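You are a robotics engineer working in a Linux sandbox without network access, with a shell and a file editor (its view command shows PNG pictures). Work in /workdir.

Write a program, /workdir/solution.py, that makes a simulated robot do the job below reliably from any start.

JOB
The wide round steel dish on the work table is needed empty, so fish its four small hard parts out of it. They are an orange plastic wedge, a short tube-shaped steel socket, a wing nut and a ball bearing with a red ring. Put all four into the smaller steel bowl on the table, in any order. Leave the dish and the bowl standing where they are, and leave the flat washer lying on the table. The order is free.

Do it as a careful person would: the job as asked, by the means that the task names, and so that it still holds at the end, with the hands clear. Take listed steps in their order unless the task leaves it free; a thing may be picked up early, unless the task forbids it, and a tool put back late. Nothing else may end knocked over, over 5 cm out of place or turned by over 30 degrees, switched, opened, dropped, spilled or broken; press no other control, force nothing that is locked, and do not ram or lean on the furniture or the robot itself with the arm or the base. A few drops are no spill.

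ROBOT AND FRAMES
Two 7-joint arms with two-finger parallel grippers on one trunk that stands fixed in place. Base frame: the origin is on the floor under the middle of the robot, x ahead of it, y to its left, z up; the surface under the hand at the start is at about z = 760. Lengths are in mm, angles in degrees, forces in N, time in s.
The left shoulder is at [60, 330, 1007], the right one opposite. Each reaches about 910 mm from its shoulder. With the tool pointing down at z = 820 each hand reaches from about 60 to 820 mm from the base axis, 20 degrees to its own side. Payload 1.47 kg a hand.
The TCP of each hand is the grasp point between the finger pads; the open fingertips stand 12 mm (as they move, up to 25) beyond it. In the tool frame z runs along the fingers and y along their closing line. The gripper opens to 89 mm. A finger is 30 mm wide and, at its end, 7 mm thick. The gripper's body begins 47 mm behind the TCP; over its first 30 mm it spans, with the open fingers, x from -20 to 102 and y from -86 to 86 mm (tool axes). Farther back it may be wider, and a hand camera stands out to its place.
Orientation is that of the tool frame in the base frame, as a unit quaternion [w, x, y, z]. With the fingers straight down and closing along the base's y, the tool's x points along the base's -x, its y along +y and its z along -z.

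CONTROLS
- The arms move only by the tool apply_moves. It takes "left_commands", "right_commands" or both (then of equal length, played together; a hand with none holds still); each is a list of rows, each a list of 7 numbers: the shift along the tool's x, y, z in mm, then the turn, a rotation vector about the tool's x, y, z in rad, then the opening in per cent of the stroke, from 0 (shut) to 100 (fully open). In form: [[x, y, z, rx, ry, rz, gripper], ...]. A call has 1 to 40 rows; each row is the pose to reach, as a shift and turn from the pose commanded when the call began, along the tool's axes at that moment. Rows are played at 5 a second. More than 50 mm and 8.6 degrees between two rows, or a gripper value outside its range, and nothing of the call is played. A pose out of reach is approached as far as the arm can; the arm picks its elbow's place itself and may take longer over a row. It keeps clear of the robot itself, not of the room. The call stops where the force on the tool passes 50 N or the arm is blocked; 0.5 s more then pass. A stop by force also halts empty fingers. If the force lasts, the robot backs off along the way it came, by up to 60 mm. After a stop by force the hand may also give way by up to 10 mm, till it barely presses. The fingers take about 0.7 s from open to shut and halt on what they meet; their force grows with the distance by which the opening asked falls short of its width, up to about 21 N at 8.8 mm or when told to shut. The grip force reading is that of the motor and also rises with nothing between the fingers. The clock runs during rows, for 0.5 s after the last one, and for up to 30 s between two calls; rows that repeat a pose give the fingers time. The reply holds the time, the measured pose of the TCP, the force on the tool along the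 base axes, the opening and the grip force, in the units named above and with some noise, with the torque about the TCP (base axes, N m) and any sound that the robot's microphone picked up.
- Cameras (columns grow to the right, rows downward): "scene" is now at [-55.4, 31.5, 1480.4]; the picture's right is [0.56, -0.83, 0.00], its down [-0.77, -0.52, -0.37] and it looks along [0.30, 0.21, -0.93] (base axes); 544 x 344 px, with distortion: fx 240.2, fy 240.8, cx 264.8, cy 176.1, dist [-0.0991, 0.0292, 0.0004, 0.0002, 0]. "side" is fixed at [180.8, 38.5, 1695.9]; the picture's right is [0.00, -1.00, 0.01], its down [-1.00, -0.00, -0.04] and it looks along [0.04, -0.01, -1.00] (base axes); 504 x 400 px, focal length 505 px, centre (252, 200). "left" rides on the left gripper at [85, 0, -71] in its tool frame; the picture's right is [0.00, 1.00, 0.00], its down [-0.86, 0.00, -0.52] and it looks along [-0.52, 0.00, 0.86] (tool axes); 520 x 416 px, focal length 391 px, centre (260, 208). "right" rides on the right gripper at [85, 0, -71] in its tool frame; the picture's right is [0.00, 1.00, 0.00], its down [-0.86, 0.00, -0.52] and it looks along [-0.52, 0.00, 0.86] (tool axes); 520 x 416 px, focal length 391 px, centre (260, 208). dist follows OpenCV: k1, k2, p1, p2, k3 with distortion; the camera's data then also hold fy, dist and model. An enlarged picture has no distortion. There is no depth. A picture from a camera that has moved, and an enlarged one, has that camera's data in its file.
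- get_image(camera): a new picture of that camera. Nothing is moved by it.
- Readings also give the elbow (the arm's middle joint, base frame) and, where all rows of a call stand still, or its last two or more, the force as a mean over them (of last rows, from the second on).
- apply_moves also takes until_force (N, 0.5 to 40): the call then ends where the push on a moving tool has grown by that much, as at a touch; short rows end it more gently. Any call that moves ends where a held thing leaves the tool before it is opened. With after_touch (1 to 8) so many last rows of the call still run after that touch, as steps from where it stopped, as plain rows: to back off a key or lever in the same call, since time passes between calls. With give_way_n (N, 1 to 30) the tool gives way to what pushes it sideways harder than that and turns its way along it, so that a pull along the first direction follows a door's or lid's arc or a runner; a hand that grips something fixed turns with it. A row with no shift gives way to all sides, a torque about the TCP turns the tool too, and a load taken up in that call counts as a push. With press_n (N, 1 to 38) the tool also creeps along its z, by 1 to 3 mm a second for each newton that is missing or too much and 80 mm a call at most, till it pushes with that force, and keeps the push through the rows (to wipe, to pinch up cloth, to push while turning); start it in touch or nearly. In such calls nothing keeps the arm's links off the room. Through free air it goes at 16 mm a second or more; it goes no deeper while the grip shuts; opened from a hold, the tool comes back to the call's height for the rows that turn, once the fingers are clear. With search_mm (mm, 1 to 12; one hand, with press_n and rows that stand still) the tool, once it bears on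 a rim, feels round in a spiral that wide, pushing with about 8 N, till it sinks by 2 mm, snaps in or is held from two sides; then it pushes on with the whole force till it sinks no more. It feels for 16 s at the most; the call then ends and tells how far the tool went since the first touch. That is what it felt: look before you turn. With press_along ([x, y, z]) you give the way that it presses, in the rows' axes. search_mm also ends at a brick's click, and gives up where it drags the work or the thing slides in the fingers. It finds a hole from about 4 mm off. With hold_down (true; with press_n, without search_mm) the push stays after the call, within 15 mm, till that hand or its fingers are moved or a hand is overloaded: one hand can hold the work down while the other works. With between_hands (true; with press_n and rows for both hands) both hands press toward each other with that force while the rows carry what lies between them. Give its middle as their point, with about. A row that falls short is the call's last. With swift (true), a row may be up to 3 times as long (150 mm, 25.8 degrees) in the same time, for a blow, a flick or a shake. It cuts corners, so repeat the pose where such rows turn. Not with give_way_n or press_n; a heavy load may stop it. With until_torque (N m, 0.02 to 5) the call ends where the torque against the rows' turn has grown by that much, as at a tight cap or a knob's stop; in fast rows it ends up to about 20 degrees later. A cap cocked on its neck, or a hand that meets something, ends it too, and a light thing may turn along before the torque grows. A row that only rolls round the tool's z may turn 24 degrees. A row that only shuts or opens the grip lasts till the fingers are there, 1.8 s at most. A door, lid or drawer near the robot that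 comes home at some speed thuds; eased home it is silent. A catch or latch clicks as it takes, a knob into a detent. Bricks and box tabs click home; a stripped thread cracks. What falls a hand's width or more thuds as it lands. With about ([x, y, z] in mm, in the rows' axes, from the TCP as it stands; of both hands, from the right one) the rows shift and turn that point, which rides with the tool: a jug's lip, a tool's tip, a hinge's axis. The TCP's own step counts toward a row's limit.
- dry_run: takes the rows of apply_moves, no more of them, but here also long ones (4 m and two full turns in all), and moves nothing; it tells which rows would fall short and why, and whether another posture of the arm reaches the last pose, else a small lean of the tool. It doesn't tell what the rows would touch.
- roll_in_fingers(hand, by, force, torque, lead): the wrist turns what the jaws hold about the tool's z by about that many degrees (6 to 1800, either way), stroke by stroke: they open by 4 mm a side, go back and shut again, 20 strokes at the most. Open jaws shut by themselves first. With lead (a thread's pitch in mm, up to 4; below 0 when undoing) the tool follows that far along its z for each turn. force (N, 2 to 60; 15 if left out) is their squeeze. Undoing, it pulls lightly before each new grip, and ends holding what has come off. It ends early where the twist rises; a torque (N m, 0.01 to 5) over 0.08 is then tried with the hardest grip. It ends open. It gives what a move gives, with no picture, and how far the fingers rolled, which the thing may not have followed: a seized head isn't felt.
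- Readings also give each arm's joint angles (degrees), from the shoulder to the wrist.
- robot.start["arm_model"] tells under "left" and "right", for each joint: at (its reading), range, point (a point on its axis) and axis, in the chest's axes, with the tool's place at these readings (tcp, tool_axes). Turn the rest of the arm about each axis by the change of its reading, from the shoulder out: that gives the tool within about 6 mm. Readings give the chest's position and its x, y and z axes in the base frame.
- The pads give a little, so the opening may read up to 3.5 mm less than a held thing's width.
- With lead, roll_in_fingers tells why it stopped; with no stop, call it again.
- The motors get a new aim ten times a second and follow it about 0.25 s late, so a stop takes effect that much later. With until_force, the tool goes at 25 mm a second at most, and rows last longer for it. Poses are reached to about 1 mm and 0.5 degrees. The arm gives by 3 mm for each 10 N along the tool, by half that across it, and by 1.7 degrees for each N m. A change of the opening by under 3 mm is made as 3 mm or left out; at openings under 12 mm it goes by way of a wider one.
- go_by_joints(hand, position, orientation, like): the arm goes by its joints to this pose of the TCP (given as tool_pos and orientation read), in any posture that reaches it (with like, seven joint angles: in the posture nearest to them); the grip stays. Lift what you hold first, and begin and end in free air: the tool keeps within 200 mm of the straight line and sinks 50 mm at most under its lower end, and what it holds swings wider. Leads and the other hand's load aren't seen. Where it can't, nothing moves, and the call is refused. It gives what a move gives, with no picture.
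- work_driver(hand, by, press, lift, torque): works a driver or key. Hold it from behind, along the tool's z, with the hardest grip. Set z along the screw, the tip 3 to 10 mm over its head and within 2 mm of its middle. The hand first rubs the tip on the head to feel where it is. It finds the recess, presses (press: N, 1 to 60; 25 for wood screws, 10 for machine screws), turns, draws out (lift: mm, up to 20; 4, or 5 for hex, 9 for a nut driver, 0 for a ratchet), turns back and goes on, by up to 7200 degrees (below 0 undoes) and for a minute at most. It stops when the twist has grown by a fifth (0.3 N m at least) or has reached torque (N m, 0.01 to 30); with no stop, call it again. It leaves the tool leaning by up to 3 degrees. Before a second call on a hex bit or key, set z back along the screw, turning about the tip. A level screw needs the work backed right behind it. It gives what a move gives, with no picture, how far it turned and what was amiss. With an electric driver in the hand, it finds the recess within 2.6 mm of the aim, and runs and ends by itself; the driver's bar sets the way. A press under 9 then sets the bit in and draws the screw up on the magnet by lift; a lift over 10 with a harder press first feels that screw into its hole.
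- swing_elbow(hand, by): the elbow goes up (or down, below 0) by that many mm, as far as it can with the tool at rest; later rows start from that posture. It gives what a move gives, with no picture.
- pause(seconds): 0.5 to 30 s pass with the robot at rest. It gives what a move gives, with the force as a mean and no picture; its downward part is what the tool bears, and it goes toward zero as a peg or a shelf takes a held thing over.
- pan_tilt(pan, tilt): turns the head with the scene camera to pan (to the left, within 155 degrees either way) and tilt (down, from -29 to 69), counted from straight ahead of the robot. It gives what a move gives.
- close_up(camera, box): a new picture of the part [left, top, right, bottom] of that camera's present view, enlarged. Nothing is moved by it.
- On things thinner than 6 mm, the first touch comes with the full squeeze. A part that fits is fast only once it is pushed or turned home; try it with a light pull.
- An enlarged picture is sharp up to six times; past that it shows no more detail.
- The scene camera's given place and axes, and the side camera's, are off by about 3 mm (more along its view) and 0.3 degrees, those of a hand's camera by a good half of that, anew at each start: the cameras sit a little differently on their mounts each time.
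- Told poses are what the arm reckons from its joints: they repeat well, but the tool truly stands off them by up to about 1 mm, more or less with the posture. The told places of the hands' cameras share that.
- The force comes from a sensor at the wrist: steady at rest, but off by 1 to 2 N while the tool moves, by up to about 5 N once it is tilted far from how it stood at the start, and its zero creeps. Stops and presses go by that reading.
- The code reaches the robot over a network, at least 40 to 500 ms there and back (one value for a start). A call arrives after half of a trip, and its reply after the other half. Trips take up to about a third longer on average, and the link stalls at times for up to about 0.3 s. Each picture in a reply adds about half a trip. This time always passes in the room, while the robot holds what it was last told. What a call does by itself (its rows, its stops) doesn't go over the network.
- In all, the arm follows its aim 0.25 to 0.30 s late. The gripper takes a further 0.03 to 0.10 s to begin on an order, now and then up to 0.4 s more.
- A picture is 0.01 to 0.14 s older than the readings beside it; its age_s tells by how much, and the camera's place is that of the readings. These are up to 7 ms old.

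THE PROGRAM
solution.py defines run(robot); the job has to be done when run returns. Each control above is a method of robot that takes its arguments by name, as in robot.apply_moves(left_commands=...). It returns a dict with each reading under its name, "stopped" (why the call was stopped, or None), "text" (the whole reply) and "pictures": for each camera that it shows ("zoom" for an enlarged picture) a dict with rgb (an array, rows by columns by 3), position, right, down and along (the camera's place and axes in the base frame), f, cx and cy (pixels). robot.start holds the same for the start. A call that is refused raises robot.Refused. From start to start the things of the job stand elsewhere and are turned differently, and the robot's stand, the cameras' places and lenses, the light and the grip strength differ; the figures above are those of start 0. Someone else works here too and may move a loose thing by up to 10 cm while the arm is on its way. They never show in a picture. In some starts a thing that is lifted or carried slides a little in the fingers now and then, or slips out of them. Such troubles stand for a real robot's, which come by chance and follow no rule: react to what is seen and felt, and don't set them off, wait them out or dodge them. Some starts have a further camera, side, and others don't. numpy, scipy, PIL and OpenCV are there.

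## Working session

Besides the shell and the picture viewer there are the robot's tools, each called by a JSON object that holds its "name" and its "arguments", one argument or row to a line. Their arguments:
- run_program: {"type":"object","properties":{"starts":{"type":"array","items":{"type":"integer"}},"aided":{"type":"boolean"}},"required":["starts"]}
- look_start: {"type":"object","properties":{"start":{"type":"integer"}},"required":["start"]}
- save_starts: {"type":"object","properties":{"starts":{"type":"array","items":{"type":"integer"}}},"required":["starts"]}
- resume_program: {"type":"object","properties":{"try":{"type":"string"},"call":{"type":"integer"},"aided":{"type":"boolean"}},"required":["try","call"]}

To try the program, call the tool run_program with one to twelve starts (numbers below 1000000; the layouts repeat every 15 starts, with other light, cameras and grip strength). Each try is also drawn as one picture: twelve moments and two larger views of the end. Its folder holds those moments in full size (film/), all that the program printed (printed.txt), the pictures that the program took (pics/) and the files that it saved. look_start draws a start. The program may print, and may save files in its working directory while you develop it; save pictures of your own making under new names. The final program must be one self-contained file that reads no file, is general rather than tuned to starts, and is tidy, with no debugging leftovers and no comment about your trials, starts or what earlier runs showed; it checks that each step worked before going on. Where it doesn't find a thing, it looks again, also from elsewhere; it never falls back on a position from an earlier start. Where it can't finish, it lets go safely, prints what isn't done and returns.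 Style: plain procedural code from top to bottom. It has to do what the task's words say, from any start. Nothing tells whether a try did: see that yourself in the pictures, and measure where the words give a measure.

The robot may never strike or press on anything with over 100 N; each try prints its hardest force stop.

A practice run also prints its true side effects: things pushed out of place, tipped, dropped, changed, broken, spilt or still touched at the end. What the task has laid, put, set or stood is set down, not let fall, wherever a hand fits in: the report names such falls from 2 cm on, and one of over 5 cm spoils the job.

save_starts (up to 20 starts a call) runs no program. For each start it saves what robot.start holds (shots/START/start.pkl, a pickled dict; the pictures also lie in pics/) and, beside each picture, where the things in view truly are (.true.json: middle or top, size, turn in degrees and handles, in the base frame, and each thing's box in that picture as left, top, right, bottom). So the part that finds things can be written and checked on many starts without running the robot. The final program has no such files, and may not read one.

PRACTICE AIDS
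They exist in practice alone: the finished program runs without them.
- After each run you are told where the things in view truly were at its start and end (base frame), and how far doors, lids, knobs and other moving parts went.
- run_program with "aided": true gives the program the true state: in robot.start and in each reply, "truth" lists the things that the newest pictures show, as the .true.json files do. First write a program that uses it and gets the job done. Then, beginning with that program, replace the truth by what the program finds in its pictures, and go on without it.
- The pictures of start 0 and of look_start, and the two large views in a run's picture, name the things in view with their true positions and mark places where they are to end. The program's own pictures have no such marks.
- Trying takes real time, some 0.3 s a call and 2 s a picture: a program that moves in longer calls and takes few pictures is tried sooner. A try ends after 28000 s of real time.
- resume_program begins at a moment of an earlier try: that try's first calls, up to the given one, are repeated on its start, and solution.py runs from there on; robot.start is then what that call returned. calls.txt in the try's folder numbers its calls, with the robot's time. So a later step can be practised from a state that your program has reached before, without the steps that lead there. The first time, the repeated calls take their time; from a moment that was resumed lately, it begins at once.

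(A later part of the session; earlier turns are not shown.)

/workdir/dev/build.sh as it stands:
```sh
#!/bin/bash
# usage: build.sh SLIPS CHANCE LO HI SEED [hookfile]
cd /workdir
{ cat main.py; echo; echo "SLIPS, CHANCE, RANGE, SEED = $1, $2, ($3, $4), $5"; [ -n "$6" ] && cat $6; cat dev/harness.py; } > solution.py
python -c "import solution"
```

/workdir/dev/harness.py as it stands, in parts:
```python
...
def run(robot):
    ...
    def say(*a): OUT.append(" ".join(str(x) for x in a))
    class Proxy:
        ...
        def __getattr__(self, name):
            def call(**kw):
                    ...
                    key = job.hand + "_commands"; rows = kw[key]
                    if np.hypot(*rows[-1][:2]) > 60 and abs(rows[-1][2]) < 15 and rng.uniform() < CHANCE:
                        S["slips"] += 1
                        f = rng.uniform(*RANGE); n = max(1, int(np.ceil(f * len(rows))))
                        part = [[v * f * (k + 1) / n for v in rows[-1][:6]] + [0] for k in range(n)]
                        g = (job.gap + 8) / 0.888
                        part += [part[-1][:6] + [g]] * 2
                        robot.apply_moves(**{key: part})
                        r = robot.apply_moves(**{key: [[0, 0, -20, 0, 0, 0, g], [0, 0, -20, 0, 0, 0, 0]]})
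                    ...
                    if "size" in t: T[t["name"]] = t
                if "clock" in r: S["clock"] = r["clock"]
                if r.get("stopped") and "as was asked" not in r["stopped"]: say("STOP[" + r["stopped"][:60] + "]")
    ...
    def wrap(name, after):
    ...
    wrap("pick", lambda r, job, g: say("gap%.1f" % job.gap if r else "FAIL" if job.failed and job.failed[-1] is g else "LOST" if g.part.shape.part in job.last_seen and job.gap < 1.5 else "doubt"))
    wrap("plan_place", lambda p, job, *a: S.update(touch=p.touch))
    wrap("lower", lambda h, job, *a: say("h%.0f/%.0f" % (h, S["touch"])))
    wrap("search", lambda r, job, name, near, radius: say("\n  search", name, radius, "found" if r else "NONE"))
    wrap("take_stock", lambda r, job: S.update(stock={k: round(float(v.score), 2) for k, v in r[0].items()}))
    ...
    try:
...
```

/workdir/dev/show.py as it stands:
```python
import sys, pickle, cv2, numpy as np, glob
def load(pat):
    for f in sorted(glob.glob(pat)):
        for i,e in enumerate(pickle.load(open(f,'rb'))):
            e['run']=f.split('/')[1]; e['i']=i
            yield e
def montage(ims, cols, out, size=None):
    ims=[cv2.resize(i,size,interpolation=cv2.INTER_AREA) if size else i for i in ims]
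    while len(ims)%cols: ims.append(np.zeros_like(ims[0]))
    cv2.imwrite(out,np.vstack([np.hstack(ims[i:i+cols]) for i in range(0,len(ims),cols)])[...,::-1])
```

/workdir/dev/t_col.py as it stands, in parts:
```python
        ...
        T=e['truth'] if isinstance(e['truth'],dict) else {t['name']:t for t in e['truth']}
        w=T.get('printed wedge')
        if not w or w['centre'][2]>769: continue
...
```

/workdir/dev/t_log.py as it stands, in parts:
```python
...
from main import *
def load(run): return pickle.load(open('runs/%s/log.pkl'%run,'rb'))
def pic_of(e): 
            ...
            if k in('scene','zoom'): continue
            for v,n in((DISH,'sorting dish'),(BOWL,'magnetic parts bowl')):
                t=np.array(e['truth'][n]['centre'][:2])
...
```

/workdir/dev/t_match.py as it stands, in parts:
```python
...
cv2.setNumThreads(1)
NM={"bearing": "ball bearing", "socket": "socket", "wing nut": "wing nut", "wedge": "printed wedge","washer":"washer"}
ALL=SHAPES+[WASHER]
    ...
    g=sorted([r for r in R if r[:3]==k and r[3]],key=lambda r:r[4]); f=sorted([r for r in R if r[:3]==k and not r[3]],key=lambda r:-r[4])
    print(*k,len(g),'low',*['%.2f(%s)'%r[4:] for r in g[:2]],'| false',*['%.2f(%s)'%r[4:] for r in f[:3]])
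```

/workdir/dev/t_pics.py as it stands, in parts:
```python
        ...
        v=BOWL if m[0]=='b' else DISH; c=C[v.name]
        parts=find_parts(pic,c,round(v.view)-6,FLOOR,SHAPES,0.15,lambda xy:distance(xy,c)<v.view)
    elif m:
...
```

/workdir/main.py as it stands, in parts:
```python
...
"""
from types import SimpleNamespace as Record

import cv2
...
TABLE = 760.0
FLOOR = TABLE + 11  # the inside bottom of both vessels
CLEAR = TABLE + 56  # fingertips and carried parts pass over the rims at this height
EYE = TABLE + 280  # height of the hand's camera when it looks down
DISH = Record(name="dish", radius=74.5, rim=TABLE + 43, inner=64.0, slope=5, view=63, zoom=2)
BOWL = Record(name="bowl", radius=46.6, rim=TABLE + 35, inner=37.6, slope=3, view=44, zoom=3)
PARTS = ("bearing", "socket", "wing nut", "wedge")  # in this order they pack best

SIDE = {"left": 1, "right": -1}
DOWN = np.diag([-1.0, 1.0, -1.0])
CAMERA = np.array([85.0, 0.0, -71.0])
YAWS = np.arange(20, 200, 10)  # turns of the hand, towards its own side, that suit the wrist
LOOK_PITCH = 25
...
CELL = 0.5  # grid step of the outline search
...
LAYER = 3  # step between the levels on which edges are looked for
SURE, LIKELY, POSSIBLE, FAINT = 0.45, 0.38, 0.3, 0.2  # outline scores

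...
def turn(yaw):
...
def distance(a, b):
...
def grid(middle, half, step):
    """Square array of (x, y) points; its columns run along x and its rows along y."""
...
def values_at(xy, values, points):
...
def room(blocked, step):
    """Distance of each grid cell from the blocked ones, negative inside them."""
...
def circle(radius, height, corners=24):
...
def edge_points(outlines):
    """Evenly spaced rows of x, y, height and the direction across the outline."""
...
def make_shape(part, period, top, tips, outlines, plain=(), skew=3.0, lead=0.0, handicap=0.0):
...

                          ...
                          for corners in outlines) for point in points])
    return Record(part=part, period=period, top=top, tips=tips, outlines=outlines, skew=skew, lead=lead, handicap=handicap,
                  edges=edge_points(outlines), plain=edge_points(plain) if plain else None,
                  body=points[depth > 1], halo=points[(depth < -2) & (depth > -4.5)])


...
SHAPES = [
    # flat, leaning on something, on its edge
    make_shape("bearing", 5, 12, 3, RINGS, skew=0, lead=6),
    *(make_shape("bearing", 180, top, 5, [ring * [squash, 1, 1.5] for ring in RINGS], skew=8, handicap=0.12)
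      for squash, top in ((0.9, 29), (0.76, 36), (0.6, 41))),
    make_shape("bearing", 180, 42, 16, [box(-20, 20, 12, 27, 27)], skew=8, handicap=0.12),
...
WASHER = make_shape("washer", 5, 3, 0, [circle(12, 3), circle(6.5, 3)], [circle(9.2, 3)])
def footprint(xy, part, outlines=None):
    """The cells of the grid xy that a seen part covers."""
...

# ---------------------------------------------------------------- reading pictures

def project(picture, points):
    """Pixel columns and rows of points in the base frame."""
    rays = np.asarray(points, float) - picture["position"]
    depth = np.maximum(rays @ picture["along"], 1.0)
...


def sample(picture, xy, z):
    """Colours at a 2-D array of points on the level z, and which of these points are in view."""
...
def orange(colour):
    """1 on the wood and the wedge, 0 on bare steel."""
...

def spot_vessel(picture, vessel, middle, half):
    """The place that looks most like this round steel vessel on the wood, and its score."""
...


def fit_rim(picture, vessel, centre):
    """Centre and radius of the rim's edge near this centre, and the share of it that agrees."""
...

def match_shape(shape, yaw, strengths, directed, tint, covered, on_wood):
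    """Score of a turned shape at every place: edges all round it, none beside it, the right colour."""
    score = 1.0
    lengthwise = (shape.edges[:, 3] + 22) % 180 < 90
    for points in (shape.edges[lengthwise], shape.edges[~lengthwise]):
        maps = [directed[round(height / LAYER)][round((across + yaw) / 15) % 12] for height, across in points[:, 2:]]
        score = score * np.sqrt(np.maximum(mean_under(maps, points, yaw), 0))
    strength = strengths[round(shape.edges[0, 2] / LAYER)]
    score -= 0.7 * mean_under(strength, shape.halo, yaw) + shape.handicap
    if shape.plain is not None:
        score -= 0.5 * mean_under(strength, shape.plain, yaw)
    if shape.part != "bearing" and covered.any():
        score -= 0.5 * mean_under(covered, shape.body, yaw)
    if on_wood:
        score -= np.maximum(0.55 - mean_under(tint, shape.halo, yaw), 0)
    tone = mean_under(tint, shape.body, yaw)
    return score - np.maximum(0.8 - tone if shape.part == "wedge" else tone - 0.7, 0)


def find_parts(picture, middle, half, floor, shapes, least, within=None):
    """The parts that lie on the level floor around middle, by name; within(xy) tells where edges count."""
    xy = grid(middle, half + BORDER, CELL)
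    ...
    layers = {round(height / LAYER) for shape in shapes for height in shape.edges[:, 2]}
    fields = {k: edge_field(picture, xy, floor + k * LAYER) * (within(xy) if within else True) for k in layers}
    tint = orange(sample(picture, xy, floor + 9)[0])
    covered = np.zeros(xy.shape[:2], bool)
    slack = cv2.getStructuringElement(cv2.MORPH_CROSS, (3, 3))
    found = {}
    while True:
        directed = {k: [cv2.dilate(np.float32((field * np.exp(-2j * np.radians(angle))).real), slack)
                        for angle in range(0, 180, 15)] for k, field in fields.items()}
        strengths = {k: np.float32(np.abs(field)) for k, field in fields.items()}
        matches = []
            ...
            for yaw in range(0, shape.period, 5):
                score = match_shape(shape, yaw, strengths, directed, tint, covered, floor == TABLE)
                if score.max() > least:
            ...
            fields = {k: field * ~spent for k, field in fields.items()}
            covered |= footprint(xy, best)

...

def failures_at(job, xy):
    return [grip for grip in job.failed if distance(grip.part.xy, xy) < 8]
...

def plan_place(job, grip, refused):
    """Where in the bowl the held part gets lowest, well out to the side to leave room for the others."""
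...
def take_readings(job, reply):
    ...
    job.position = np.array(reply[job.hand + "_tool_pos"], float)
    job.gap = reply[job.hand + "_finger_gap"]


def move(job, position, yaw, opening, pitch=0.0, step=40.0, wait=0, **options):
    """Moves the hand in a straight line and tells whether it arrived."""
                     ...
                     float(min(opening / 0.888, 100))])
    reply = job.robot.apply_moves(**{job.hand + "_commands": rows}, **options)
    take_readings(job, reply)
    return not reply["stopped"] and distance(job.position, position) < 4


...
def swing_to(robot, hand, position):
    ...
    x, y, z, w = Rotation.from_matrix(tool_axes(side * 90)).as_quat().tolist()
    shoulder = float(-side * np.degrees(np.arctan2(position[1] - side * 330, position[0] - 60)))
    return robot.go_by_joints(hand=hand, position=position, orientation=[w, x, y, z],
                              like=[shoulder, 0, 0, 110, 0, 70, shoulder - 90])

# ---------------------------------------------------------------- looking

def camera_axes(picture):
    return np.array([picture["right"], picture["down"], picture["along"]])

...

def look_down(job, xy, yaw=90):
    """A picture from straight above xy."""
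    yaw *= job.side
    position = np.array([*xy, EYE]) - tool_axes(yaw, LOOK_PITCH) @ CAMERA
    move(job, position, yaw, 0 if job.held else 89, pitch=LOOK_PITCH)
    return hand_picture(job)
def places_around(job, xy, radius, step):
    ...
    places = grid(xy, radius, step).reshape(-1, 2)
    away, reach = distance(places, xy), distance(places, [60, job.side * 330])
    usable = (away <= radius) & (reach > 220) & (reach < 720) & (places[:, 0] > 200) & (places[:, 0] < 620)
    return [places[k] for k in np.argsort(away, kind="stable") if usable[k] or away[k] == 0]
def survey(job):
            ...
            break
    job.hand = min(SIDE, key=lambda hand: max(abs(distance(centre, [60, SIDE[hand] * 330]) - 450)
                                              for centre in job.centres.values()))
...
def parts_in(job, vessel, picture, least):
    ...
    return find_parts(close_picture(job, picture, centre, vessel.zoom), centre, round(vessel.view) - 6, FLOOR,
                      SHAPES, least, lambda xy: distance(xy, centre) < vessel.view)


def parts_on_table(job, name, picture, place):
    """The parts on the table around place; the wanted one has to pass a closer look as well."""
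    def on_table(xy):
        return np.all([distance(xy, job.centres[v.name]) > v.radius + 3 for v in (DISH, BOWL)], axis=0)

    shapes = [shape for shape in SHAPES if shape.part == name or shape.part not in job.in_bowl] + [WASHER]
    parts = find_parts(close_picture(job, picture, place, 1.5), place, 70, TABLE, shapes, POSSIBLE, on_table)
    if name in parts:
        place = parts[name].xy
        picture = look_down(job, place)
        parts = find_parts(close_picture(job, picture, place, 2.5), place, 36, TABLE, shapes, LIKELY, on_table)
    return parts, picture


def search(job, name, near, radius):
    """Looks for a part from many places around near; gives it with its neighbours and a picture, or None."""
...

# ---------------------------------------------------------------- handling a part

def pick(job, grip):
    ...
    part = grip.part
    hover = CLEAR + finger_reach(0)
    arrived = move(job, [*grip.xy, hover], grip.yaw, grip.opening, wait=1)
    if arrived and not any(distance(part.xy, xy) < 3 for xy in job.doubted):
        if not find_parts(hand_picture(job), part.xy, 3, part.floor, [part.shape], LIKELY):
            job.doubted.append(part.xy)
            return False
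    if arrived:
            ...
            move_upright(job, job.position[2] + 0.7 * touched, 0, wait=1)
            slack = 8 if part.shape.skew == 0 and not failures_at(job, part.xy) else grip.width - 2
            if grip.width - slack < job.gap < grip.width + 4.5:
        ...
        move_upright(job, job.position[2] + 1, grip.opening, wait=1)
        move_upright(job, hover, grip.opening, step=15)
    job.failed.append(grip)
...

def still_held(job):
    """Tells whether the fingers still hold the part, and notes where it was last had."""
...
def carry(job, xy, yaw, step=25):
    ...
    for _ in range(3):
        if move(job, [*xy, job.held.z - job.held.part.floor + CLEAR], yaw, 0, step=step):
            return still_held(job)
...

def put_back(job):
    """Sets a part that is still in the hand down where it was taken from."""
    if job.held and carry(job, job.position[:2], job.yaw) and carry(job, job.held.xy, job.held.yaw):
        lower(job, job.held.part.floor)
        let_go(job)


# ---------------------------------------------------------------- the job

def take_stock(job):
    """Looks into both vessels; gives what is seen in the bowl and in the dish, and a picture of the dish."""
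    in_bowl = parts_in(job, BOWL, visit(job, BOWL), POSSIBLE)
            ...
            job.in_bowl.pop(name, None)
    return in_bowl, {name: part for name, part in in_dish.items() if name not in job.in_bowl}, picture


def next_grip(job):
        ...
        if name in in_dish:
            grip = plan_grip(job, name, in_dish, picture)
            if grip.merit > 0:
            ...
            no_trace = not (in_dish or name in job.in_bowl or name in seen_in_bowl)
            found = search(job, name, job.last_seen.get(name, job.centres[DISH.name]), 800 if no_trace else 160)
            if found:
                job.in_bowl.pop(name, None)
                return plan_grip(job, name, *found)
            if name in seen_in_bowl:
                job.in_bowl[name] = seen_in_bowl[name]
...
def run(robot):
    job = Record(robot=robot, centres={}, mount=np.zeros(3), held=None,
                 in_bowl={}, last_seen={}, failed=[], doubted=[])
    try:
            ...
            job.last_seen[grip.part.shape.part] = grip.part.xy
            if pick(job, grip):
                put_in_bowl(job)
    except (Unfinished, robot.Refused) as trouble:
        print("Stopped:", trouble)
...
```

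```bash
cd /workdir && cp main.py dev/main_v1.py && python - <<'E'
s=open('main.py').read()
def rep(a,b):
    global s
    assert s.count(a)==1,(s.count(a),a)
    s=s.replace(a,b)

rep('''SURE, LIKELY, POSSIBLE, FAINT = 0.45, 0.38, 0.3, 0.2  # outline scores''',
    '''CERTAIN, SURE, LIKELY, POSSIBLE, FAINT = 0.58, 0.45, 0.38, 0.3, 0.2  # outline scores''')
rep('''    return Record(part=part, period=period, top=top, tips=tips, outlines=outlines, skew=skew, lead=lead, handicap=handicap,
                  edges=edge_points(outlines), plain=edge_points(plain) if plain else None,
''','''    return Record(part=part, period=period, top=top, tips=tips, outlines=outlines, skew=skew, lead=lead,
                  handicap=handicap, edges=edge_points(outlines), plain=edge_points(plain) if plain else None,
''')
rep('''def spot_vessel(''','''def yellower(colour):
    """1 on the wedge and 0 on the wood around it, in light and in shade."""
    hue = np.log(cv2.GaussianBlur(colour, (0, 0), 0.7 / CELL) + 3) @ np.float32([-1, 2, -1])
    wood = orange(colour) > 0.5
    return np.clip((hue - np.median(hue[wood] if wood.any() else hue) - 0.05) / 0.12, 0, 1) * wood


def spot_vessel(''')
rep('''def match_shape(shape, yaw, strengths, directed, tint, covered, on_wood):
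    """Score of a turned shape at every place: edges all round it, none beside it, the right colour."""
    score = 1.0
    lengthwise = (shape.edges[:, 3] + 22) % 180 < 90
    for points in (shape.edges[lengthwise], shape.edges[~lengthwise]):
        maps = [directed[round(height / LAYER)][round((across + yaw) / 15) % 12] for height, across in points[:, 2:]]
        score = score * np.sqrt(np.maximum(mean_under(maps, points, yaw), 0))
    strength = strengths[round(shape.edges[0, 2] / LAYER)]
    score -= 0.7 * mean_under(strength, shape.halo, yaw) + shape.handicap
    if shape.plain is not None:
        score -= 0.5 * mean_under(strength, shape.plain, yaw)
    if shape.part != "bearing" and covered.any():
        score -= 0.5 * mean_under(covered, shape.body, yaw)
    if on_wood:
        score -= np.maximum(0.55 - mean_under(tint, shape.halo, yaw), 0)
    tone = mean_under(tint, shape.body, yaw)
    return score - np.maximum(0.8 - tone if shape.part == "wedge" else tone - 0.7, 0)
''','''def match_shape(shape, yaw, view):
    """Score of a turned shape at every place: edges all round it, none beside it, the right colour."""
    score = 1.0
    lengthwise = (shape.edges[:, 3] + 22) % 180 < 90
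    for points in (shape.edges[lengthwise], shape.edges[~lengthwise]):
        maps = [view.directed[round(height / LAYER)][round((across + yaw) / 15) % 12]
                for height, across in points[:, 2:]]
        score = score * np.sqrt(np.maximum(mean_under(maps, points, yaw), 0))
    strength = view.strengths[round(shape.edges[0, 2] / LAYER)]
    score -= 0.7 * mean_under(strength, shape.halo, yaw)
    if shape.plain is not None:
        score -= 0.5 * mean_under(strength, shape.plain, yaw)
    if shape.part != "bearing" and view.covered.any():
        score -= 0.5 * mean_under(view.covered, shape.body, yaw)
    if shape.part != "wedge":
        score -= np.maximum(mean_under(view.orange, shape.body, yaw) - 0.7, 0)
    elif view.on_wood:
        score = (score + mean_under(view.yellow, shape.body, yaw) - mean_under(view.yellow, shape.halo, yaw)) / 2
    else:
        score -= np.maximum(0.8 - mean_under(view.orange, shape.body, yaw), 0)
    if view.on_wood:
        score -= np.maximum(0.55 - mean_under(view.orange, shape.halo, yaw), 0)
    return score - shape.handicap
''')
rep('''within(xy) tells where edges count."""''','''within(xy, z) tells where edges count."""''')
rep('''    fields = {k: edge_field(picture, xy, floor + k * LAYER) * (within(xy) if within else True) for k in layers}
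    tint = orange(sample(picture, xy, floor + 9)[0])
    covered = np.zeros(xy.shape[:2], bool)
''','''    fields = {k: edge_field(picture, xy, floor + k * LAYER) * (within(xy, floor + k * LAYER) if within else True)
              for k in layers}
    colour = sample(picture, xy, floor + 7)[0]
    view = Record(orange=orange(colour), yellow=yellower(colour), on_wood=floor == TABLE,
                  covered=np.zeros(xy.shape[:2], bool))
''')
rep('''        directed = {k: [cv2.dilate(np.float32((field * np.exp(-2j * np.radians(angle))).real), slack)
                        for angle in range(0, 180, 15)] for k, field in fields.items()}
        strengths = {''','''        view.directed = {k: [cv2.dilate(np.float32((field * np.exp(-2j * np.radians(angle))).real), slack)
                             for angle in range(0, 180, 15)] for k, field in fields.items()}
        view.strengths = {''')
rep('''match_shape(shape, yaw, strengths, directed, tint, covered, floor == TABLE)''','''match_shape(shape, yaw, view)''')
rep('''            covered |= footprint(xy, best)''','''            view.covered |= footprint(xy, best)''')
rep('''lambda xy: distance(xy, centre) < vessel.view)''','''lambda xy, z: distance(xy, centre) < vessel.view)''')

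rep('''def parts_on_table(job, name, picture, place):
    """The parts on the table around place; the wanted one has to pass a closer look as well."""
    def on_table(xy):
        return np.all([distance(xy, job.centres[v.name]) > v.radius + 3 for v in (DISH, BOWL)], axis=0)

    shapes = [shape for shape in SHAPES if shape.part == name or shape.part not in job.in_bowl] + [WASHER]
    parts = find_parts(close_picture(job, picture, place, 1.5), place, 70, TABLE, shapes, POSSIBLE, on_table)
    if name in parts:
        place = parts[name].xy
        picture = look_down(job, place)
        parts = find_parts(close_picture(job, picture, place, 2.5), place, 36, TABLE, shapes, LIKELY, on_table)
    return parts, picture
''','''def beside_vessels(job, picture, xy, z):
    """Tells at which points of the level z the camera sees past both vessels."""
    camera = picture["position"]
    clear = True
    for vessel in (DISH, BOWL):
        centre = job.centres[vessel.name]
        at_rim = xy + (camera[:2] - xy) * (vessel.rim - z) / (camera[2] - z)
        clear &= (distance(xy, centre) > vessel.inner + 5) & (distance(at_rim, centre) > vessel.radius + 2)
    return clear


def parts_on_table(job, name, picture, place, half, zoom):
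    """The parts that a picture shows on the table around place."""
    shapes = [shape for shape in SHAPES if shape.part == name or shape.part not in job.in_bowl] + [WASHER]
    return find_parts(close_picture(job, picture, place, zoom), place, half, TABLE, shapes, FAINT,
                      lambda xy, z: beside_vessels(job, picture, xy, z))
''')
open('main.py','w').write(s)
E
cat > dev/t_table.py <<'E'
import sys,glob,time; sys.path.insert(0,'dev')
from t_log import *
from multiprocessing import Pool
cv2.setNumThreads(1)
NM={"bearing": "ball bearing", "socket": "socket", "wing nut": "wing nut", "wedge": "printed wedge","washer":"washer"}
ALL=SHAPES+[WASHER]
def one(a):
    tag,pic,T=a
    job=Record(centres={v.name:np.array(T[n]['centre'][:2]) for v,n in((DISH,'sorting dish'),(BOWL,'magnetic parts bowl'))})
    for v in (DISH,BOWL):
        c,_,sh=fit_rim(pic,v,job.centres[v.name])
        if sh>0.15: job.centres[v.name]=c
    mid=pic['position'][:2]; half=36 if pic['f']>900 else 70
    fs=find_parts(pic,mid,half,TABLE,ALL,0.2,lambda xy,z:beside_vessels(job,pic,xy,z))
    out=[]
    for n,f in fs.items():
        t=T.get(NM[n]); good=t is not None and distance(f.xy,t['centre'][:2])<8
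        u,v=project(pic,[*f.xy,765])
        if good and not(45<u<475 and 45<v<371): continue
        out.append((n,[s is f.shape for s in ALL].index(True),bool(good),float(f.score),tag))
    return out
es=[]; 
for run in sorted(sum((glob.glob('runs/'+p) for p in sys.argv[1:]),[])):
    done=[]
    for i,e in enumerate(pickle.load(open(run+'/log.pkl','rb'))):
        if 'zoom' not in e['pictures']: continue
        T=e['truth'] if isinstance(e['truth'],dict) else {t['name']:t for t in e['truth']}
        pic=e['pictures']['zoom']
        if 'mount' in e: pic=corrected(Record(mount=e['mount']),pic)
        p=pic['position']
        if p[2]>1100 or distance(p[:2],T['sorting dish']['centre'][:2])<60 or distance(p[:2],T['magnetic parts bowl']['centre'][:2])<12: continue
        key=np.array([*p[:2],pic['f']/10,*[x for n in PARTS for x in T[NM[n]]['centre']]])
        if any(np.abs(key-k).max()<15 for k in done): continue
        done.append(key); es.append((run[5:].replace('start','')+':%d'%i,pic,T))
t0=time.time(); R=sum(Pool(2).map(one,es,1),[]); print(len(es),time.time()-t0)
for k in sorted({r[:2] for r in R}):
    g=sorted([r for r in R if r[:2]==k and r[2]],key=lambda r:r[3]); f=sorted([r for r in R if r[:2]==k and not r[2]],key=lambda r:-r[3])
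    print(*k,len(g),'low',*['%.2f(%s)'%r[3:] for r in g[:5]],'| false',*['%.2f(%s)'%r[3:] for r in f[:4]])
E
sed -i 's/lambda xy:distance(xy,c)<v.view/lambda xy,z:distance(xy,c)<v.view/; s/lambda xy:np.all.*$/lambda xy,z:beside_vessels(Record(centres=C),pic,xy,z))/' dev/t_pics.py
timeout 560 python dev/t_table.py '006_*' '008_*'
```

```text
(no output)
```

```bash
cd /workdir && python - <<'E'
import sys,time; sys.path.insert(0,'dev')
from t_log import *
e=load('008_start4')[41]; k,pic=pic_of(e)
import cProfile,pstats
pr=cProfile.Profile(); pr.enable()
t=time.time(); f=find_parts(pic,pic['position'][:2],70,TABLE,SHAPES+[WASHER],0.2,lambda xy,z:beside_vessels(Record(centres=e['centres']),pic,xy,z)); print(time.time()-t,{k:(v.score,v.xy) for k,v in f.items()})
pr.disable(); pstats.Stats(pr).sort_stats('tottime').print_stats(6)
E
nproc; uptime
```

```text
7.584313631057739 {'wedge': (np.float32(0.5468759), array([415.21399494,  -3.97388424]))}
         281195 function calls (281193 primitive calls) in 7.581 seconds

   Ordered by: internal time
   List reduced from 149 to 6 due to restriction <6>

   ncalls  tottime  percall  cumtime  percall filename:lineno(function)
     5507    6.430    0.001    6.512    0.001 /workdir/main.py:240(mean_under)
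     1000    0.505    0.001    7.257    0.007 /workdir/main.py:252(match_shape)
   226022    0.231    0.000    0.231    0.000 {built-in method builtins.round}
     1816    0.116    0.000    0.116    0.000 {method 'reduce' of 'numpy.ufunc' objects}
        1    0.065    0.065    7.581    7.581 /workdir/main.py:277(find_parts)
     5509    0.033    0.000    0.040    0.000 /workdir/main.py:40(turn)


2
 13:44:40 up  2:24,  0 users,  load average: 1.59, 1.65, 0.99
```

```bash
cd /workdir && cp main.py /tmp/main_snapshot.py && (nohup python dev/t_table.py '006_*' '008_*' > /tmp/t_table.txt 2>&1 &) ; sleep 2; echo started
```

```text
started
```

```bash
cd /workdir && python - <<'E'
s=open('main.py').read()
def rep(a,b):
    global s
    assert s.count(a)==1,(s.count(a),a)
    s=s.replace(a,b)
def between(a,b,new):
    global s
    i=s.index(a); j=s.index(b,i)
    s=s[:i]+new+s[j:]

rep('from types import SimpleNamespace as Record\n','from contextlib import suppress\nfrom types import SimpleNamespace as Record\n')
between('def failures_at(job, xy):','def plan_place(','''def site_of(job, name, parts, picture):
    """One of the parts with the height of all else around it; what isn't bare table counts as tall."""
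    part = parts[name]
    xy = grid(part.xy, 70, 1.0)
    heights = height_map(job, xy, [other for other in parts.values() if other is not part])
    colour, seen = sample(picture, xy, TABLE + 9)
    clutter = np.uint8(seen & (orange(colour) < 0.5) & (heights == TABLE) & (room(footprint(xy, part), 1.0) > 4))
    heights[cv2.morphologyEx(clutter, cv2.MORPH_OPEN, np.ones((4, 4))) > 0] = TABLE + 30
    return Record(part=part, xy=xy, heights=heights)


def finger_room(site, level, middles, yaw, gap):
    """The least room beside the fingers with their tips at this level, for each of the hand's middles."""
    fingers = finger_points(gap)
    return np.min([values_at(site.xy, room(site.heights > level + above - 1, 1.0),
                             middles[:, None] + fingers[fingers[:, 2] == above, :2] @ turn(yaw).T).min(axis=1)
                   for above in (0, 8)], axis=0)


def tries_at(grips, part):
    return [grip for grip in grips if distance(grip.part.xy, part.xy) < 8]


def worth_trying(job, part):
    return len(tries_at(job.failed, part)) < (8 if part.score > SURE else 2)


def plan_grip(job, site):
    """The grip on a part that leaves the fingers the most room and is not like one that failed."""
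    part = site.part
    tips = part.floor + part.shape.tips
    shifts = np.arange(-16, 17, 2)
    grips = []
    for yaw in job.side * YAWS:
        across = (part.shape.edges[:, :2] @ turn(part.yaw - yaw).T)[:, 1]
        width = np.ptp(across)
        offsets = np.column_stack([shifts, np.full(len(shifts), across.min() + width / 2)])
        middles = part.xy + offsets @ turn(yaw).T
        costs = (((np.abs(shifts) - part.shape.lead) / 7) ** 2
                 + part.shape.skew * abs(np.sin(np.radians(part.yaw - yaw)))
                 + 3 * sum(abs(np.sin(np.radians(old.yaw - yaw))) < 0.3 for old in tries_at(job.failed, part)))
        for margin in (2.5, 4, 5.5):
            free = finger_room(site, tips, middles, yaw, width + 2 * margin)
            merits = np.minimum(free, min(margin, 4)) + 0.1 * np.minimum(free, 8) + 0.15 * margin - costs
            k = merits.argmax()
            grips.append(Record(site=site, part=part, xy=middles[k], yaw=yaw, offset=offsets[k], merit=merits[k],
                                width=width, opening=width + 2 * margin, z=tips + finger_reach(width)))
    return max(grips, key=lambda grip: grip.merit)


def plan_drag(job, site):
    """Where the shut fingers can rest on a cramped part, and the shift that takes it into the open."""
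    part = site.part
    shifts = circle(22, 0)[:, :2]
    shift = shifts[values_at(site.xy, room(site.heights > part.floor + 2, 1.0), part.xy + shifts).argmax()]
    spots = grid(part.xy, 10, 1.0).reshape(-1, 2)
    drags = []
    for yaw in job.side * YAWS:
        free = finger_room(site, part.floor + part.shape.top * 0.7, spots, yaw, 0)
        merits = np.minimum(free, 1.5) - 0.2 * distance(spots, part.xy)
        drags.append(Record(xy=spots[merits.argmax()], yaw=yaw, shift=shift, merit=merits.max()))
    return max(drags, key=lambda drag: drag.merit)


''')
rep('''    job.gap = reply[job.hand + "_finger_gap"]
''','''    job.gap = reply[job.hand + "_finger_gap"]
    job.arm_roll = reply[job.hand + "_joint angles"][2]
    job.stopped = reply["stopped"]
''')
rep('''    reply = job.robot.apply_moves(**{job.hand + "_commands": rows}, **options)
    take_readings(job, reply)
    return not reply["stopped"] and distance(job.position, position) < 4
''','''    take_readings(job, job.robot.apply_moves(**{job.hand + "_commands": rows}, **options))
    return not job.stopped and distance(job.position, position) < 4
''')
rep('''

# ---------------------------------------------------------------- looking
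''','''

def travel(job, position, yaw, opening, **options):
    """A move over the rims that keeps the elbow up; where the arm falls short, again from a fresh posture."""
    arrived = move(job, position, yaw, opening, **options)
    if not arrived and not job.stopped:
        move_upright(job, TABLE + 230, opening)
        with suppress(job.robot.Refused):
            take_readings(job, swing_to(job.robot, job.hand, job.position.tolist()))
        arrived = move(job, position, yaw, opening, **options)
    if abs(job.arm_roll) > 25 and not job.held:
        with suppress(job.robot.Refused):
            take_readings(job, job.robot.swing_elbow(hand=job.hand, by=200))
    return arrived


# ---------------------------------------------------------------- looking
''')
rep('''def look_down(job, xy, yaw=90):
    """A picture from straight above xy."""
    yaw *= job.side
    position = np.array([*xy, EYE]) - tool_axes(yaw, LOOK_PITCH) @ CAMERA
    move(job, position,''','''def look_down(job, xy, yaw=None):
    """A picture from straight above xy; near the shoulder the hand is turned so that the arm folds less."""
    yaw = job.side * (yaw or np.interp(distance(xy, SHOULDER * [1, job.side]), [300, 450], [45, 90]))
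    position = np.array([*xy, EYE]) - tool_axes(yaw, LOOK_PITCH) @ CAMERA
    travel(job, position,''')
rep('''DOWN = np.diag''','''SHOULDER = np.array([60.0, 330.0])  # the left one
DOWN = np.diag''')
rep('''    shoulder = float(-side * np.degrees(np.arctan2(position[1] - side * 330, position[0] - 60)))
''','''    ahead, aside = position[:2] - SHOULDER * [1, side]
    shoulder = float(-side * np.degrees(np.arctan2(aside, ahead)))
''')
rep('distance(places, [60, job.side * 330])','distance(places, SHOULDER * [1, job.side])')
rep('''(reach > 220) & (reach < 720)''','''(reach > 220) & (reach < 690)''')
rep('distance(centre, [60, SIDE[hand] * 330])','distance(centre, SHOULDER * [1, SIDE[hand]])')
between('def search(job, name','# ---------------------------------------------------------------- handling','''def vantage(job, xy):
    """The place above which the camera sees a thing on the table best: out from under a vessel's rim."""
    for vessel in (DISH, BOWL):
        centre = job.centres[vessel.name]
        if distance(xy, centre) < vessel.radius + 25:
            return centre + (xy - centre) * (vessel.radius + 45) / max(distance(xy, centre), 1)
    return xy


def search(job, name, radius):
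    """Looks for a part from many places around where it was last had; gives its site, or None.

    Far from there, or if it is thought to be in the bowl, only an unmistakable likeness counts.
    """
    last = job.last_seen.get(name, job.centres[DISH.name])
    lost = name not in job.in_bowl
    for place in places_around(job, last, radius, 75):
        picture = look_down(job, place)
        if distance(place, job.centres[DISH.name]) < 50:
            parts = parts_in(job, DISH, picture, FAINT if lost else SURE)
        else:
            parts = parts_on_table(job, name, picture, place, 70, 1.5, POSSIBLE)
            if name in parts:
                xy = parts[name].xy
                picture = look_down(job, vantage(job, xy))
                least = LIKELY if lost and distance(xy, last) < 110 else CERTAIN
                parts = parts_on_table(job, name, picture, xy, 36, 2.5, least)
        if name in parts and worth_trying(job, parts[name]):
            return site_of(job, name, parts, picture)
    return None


''')
rep('def parts_on_table(job, name, picture, place, half, zoom):','def parts_on_table(job, name, picture, place, half, zoom, least):')
rep('TABLE, shapes, FAINT,','TABLE, shapes, least,')
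rep('''    arrived = move(job, [*grip.xy, hover], grip.yaw, grip.opening, wait=1)
    if arrived and not any(distance(part.xy, xy) < 3 for xy in job.doubted):
        if not find_parts(hand_picture(job), part.xy, 3, part.floor, [part.shape], LIKELY):
            job.doubted.append(part.xy)
''','''    arrived = travel(job, [*grip.xy, HOVER], grip.yaw, grip.opening, wait=1)
    if arrived and not tries_at(job.doubted, part):
        if not find_parts(hand_picture(job), part.xy, 3, part.floor, [part.shape], LIKELY):
            job.doubted.append(grip)
''')
rep('    hover = CLEAR + finger_reach(0)\n','')
rep('move_upright(job, hover, grip.opening, step=15)','move_upright(job, HOVER, grip.opening, step=15)')
rep('not failures_at(job, part.xy) else','not tries_at(job.failed, part) else')
rep('EYE = TABLE + 280','HOVER = CLEAR + 25  # height of the TCP with the fingertips there\nEYE = TABLE + 280')
rep('''def still_held(job):''','''def drag_out(job, grip):
    """Draws a part that is too cramped for this grip into the open, under the shut fingertips."""
    part, drag = grip.part, plan_drag(job, grip.site)
    job.dragged.append(grip)
    if travel(job, [*drag.xy, HOVER], drag.yaw, 0, wait=1):
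        lowest = part.floor + finger_reach(0)
        move(job, [*drag.xy, lowest + 1], drag.yaw, 0, step=2, until_force=2)
        if 2.5 < job.position[2] - lowest < part.shape.top + 6:
            move(job, [*(drag.xy + drag.shift), job.position[2] - 0.7], drag.yaw, 0, step=3)
            job.last_seen[part.shape.part] = job.position[:2]
        move_upright(job, HOVER, 0, step=12)


def still_held(job):''')
rep('''        if move(job, [*xy, job.held.z - job.held.part.floor + CLEAR], yaw, 0, step=step):''','''        if travel(job, [*xy, job.held.z - job.held.part.floor + CLEAR], yaw, 0, step=step):''')
between('def put_back(job):','# ---------------------------------------------------------------- the job','''def put_back(job):
    """Sets a part that is still in the hand down, if possible where it was taken from."""
    with suppress(Unfinished):
        if job.held and carry(job, job.position[:2], job.yaw):
            carry(job, job.held.xy, job.held.yaw)
    if job.held:
        lower(job, TABLE)
        let_go(job)


''')
rep('''    return in_bowl, {name: part for name, part in in_dish.items() if name not in job.in_bowl}, picture
''','''    return in_bowl, {name: part for name, part in in_dish.items()
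                     if name not in job.in_bowl and worth_trying(job, part)}, picture
''')
rep('grip = plan_grip(job, name, in_dish, picture)','grip = plan_grip(job, site_of(job, name, in_dish, picture))')
rep('''            found = search(job, name, job.last_seen.get(name, job.centres[DISH.name]), 800 if no_trace else 160)
            if found:
                job.in_bowl.pop(name, None)
                return plan_grip(job, name, *found)
''','''            site = search(job, name, 800 if no_trace else 160)
            if site:
                job.in_bowl.pop(name, None)
                return plan_grip(job, site)
''')
rep('failed=[], doubted=[])','failed=[], doubted=[], dragged=[])')
rep('''            if pick(job, grip):
                put_in_bowl(job)
''','''            if grip.merit < 0 and len(tries_at(job.dragged, grip.part)) <= len(tries_at(job.failed, grip.part)):
                drag_out(job, grip)
            elif pick(job, grip):
                put_in_bowl(job)
''')
open('main.py','w').write(s)
h=open('dev/harness.py').read()
h=h.replace('lambda r, job, name, near, radius:','lambda r, job, name, radius:')
h=h.replace('''    wrap("plan_place"''','''    wrap("drag_out", lambda r, job, g: say("DRAG"))
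    wrap("plan_place"''')
h=h.replace('''                if "clock" in r:''','''                if name in ("swing_elbow", "go_by_joints") and job is not None: say("<" + name[:2] + ">")
                if job is not None and name == "apply_moves" and not job.held and np.linalg.norm(r[job.hand + "_ft_force"]) > 3.5: say("F", np.round(r[job.hand + "_ft_force"]))
                if "clock" in r:''')
open('dev/harness.py','w').write(h)
E
python -c "import main"; grep -n failures_at main.py; awk 'length>120' main.py; cat /tmp/t_table.txt
```

```text
(no output)
```

```bash
cd /workdir && python - <<'E'
h=open('dev/harness.py').read()
h=h.replace('''f = rng.uniform(*RANGE); n =''','''f = rng.uniform(*RANGE)
                        if abs(f) > 1:
                            fs = np.linspace(0.02, 1, 200); path = job.position[:2] + fs[:, None] * (job.axes @ rows[-1][:3])[:2]
                            f = fs[np.abs(distance(path, job.centres["dish" if f > 0 else "bowl"]) - abs(f)).argmin()]
                        n =''')
h=h.replace("rng.uniform() < CHANCE:","rng.uniform() < CHANCE and job.held.part.floor == FLOOR and S.get('last') != job.held.part.shape.part:\n                        S['last'] = job.held.part.shape.part")
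open('dev/harness.py','w').write(h)
E
dev/build.sh 4 1.0 50 88 1; cat /tmp/t_table.txt
```

```text
(no output)
```

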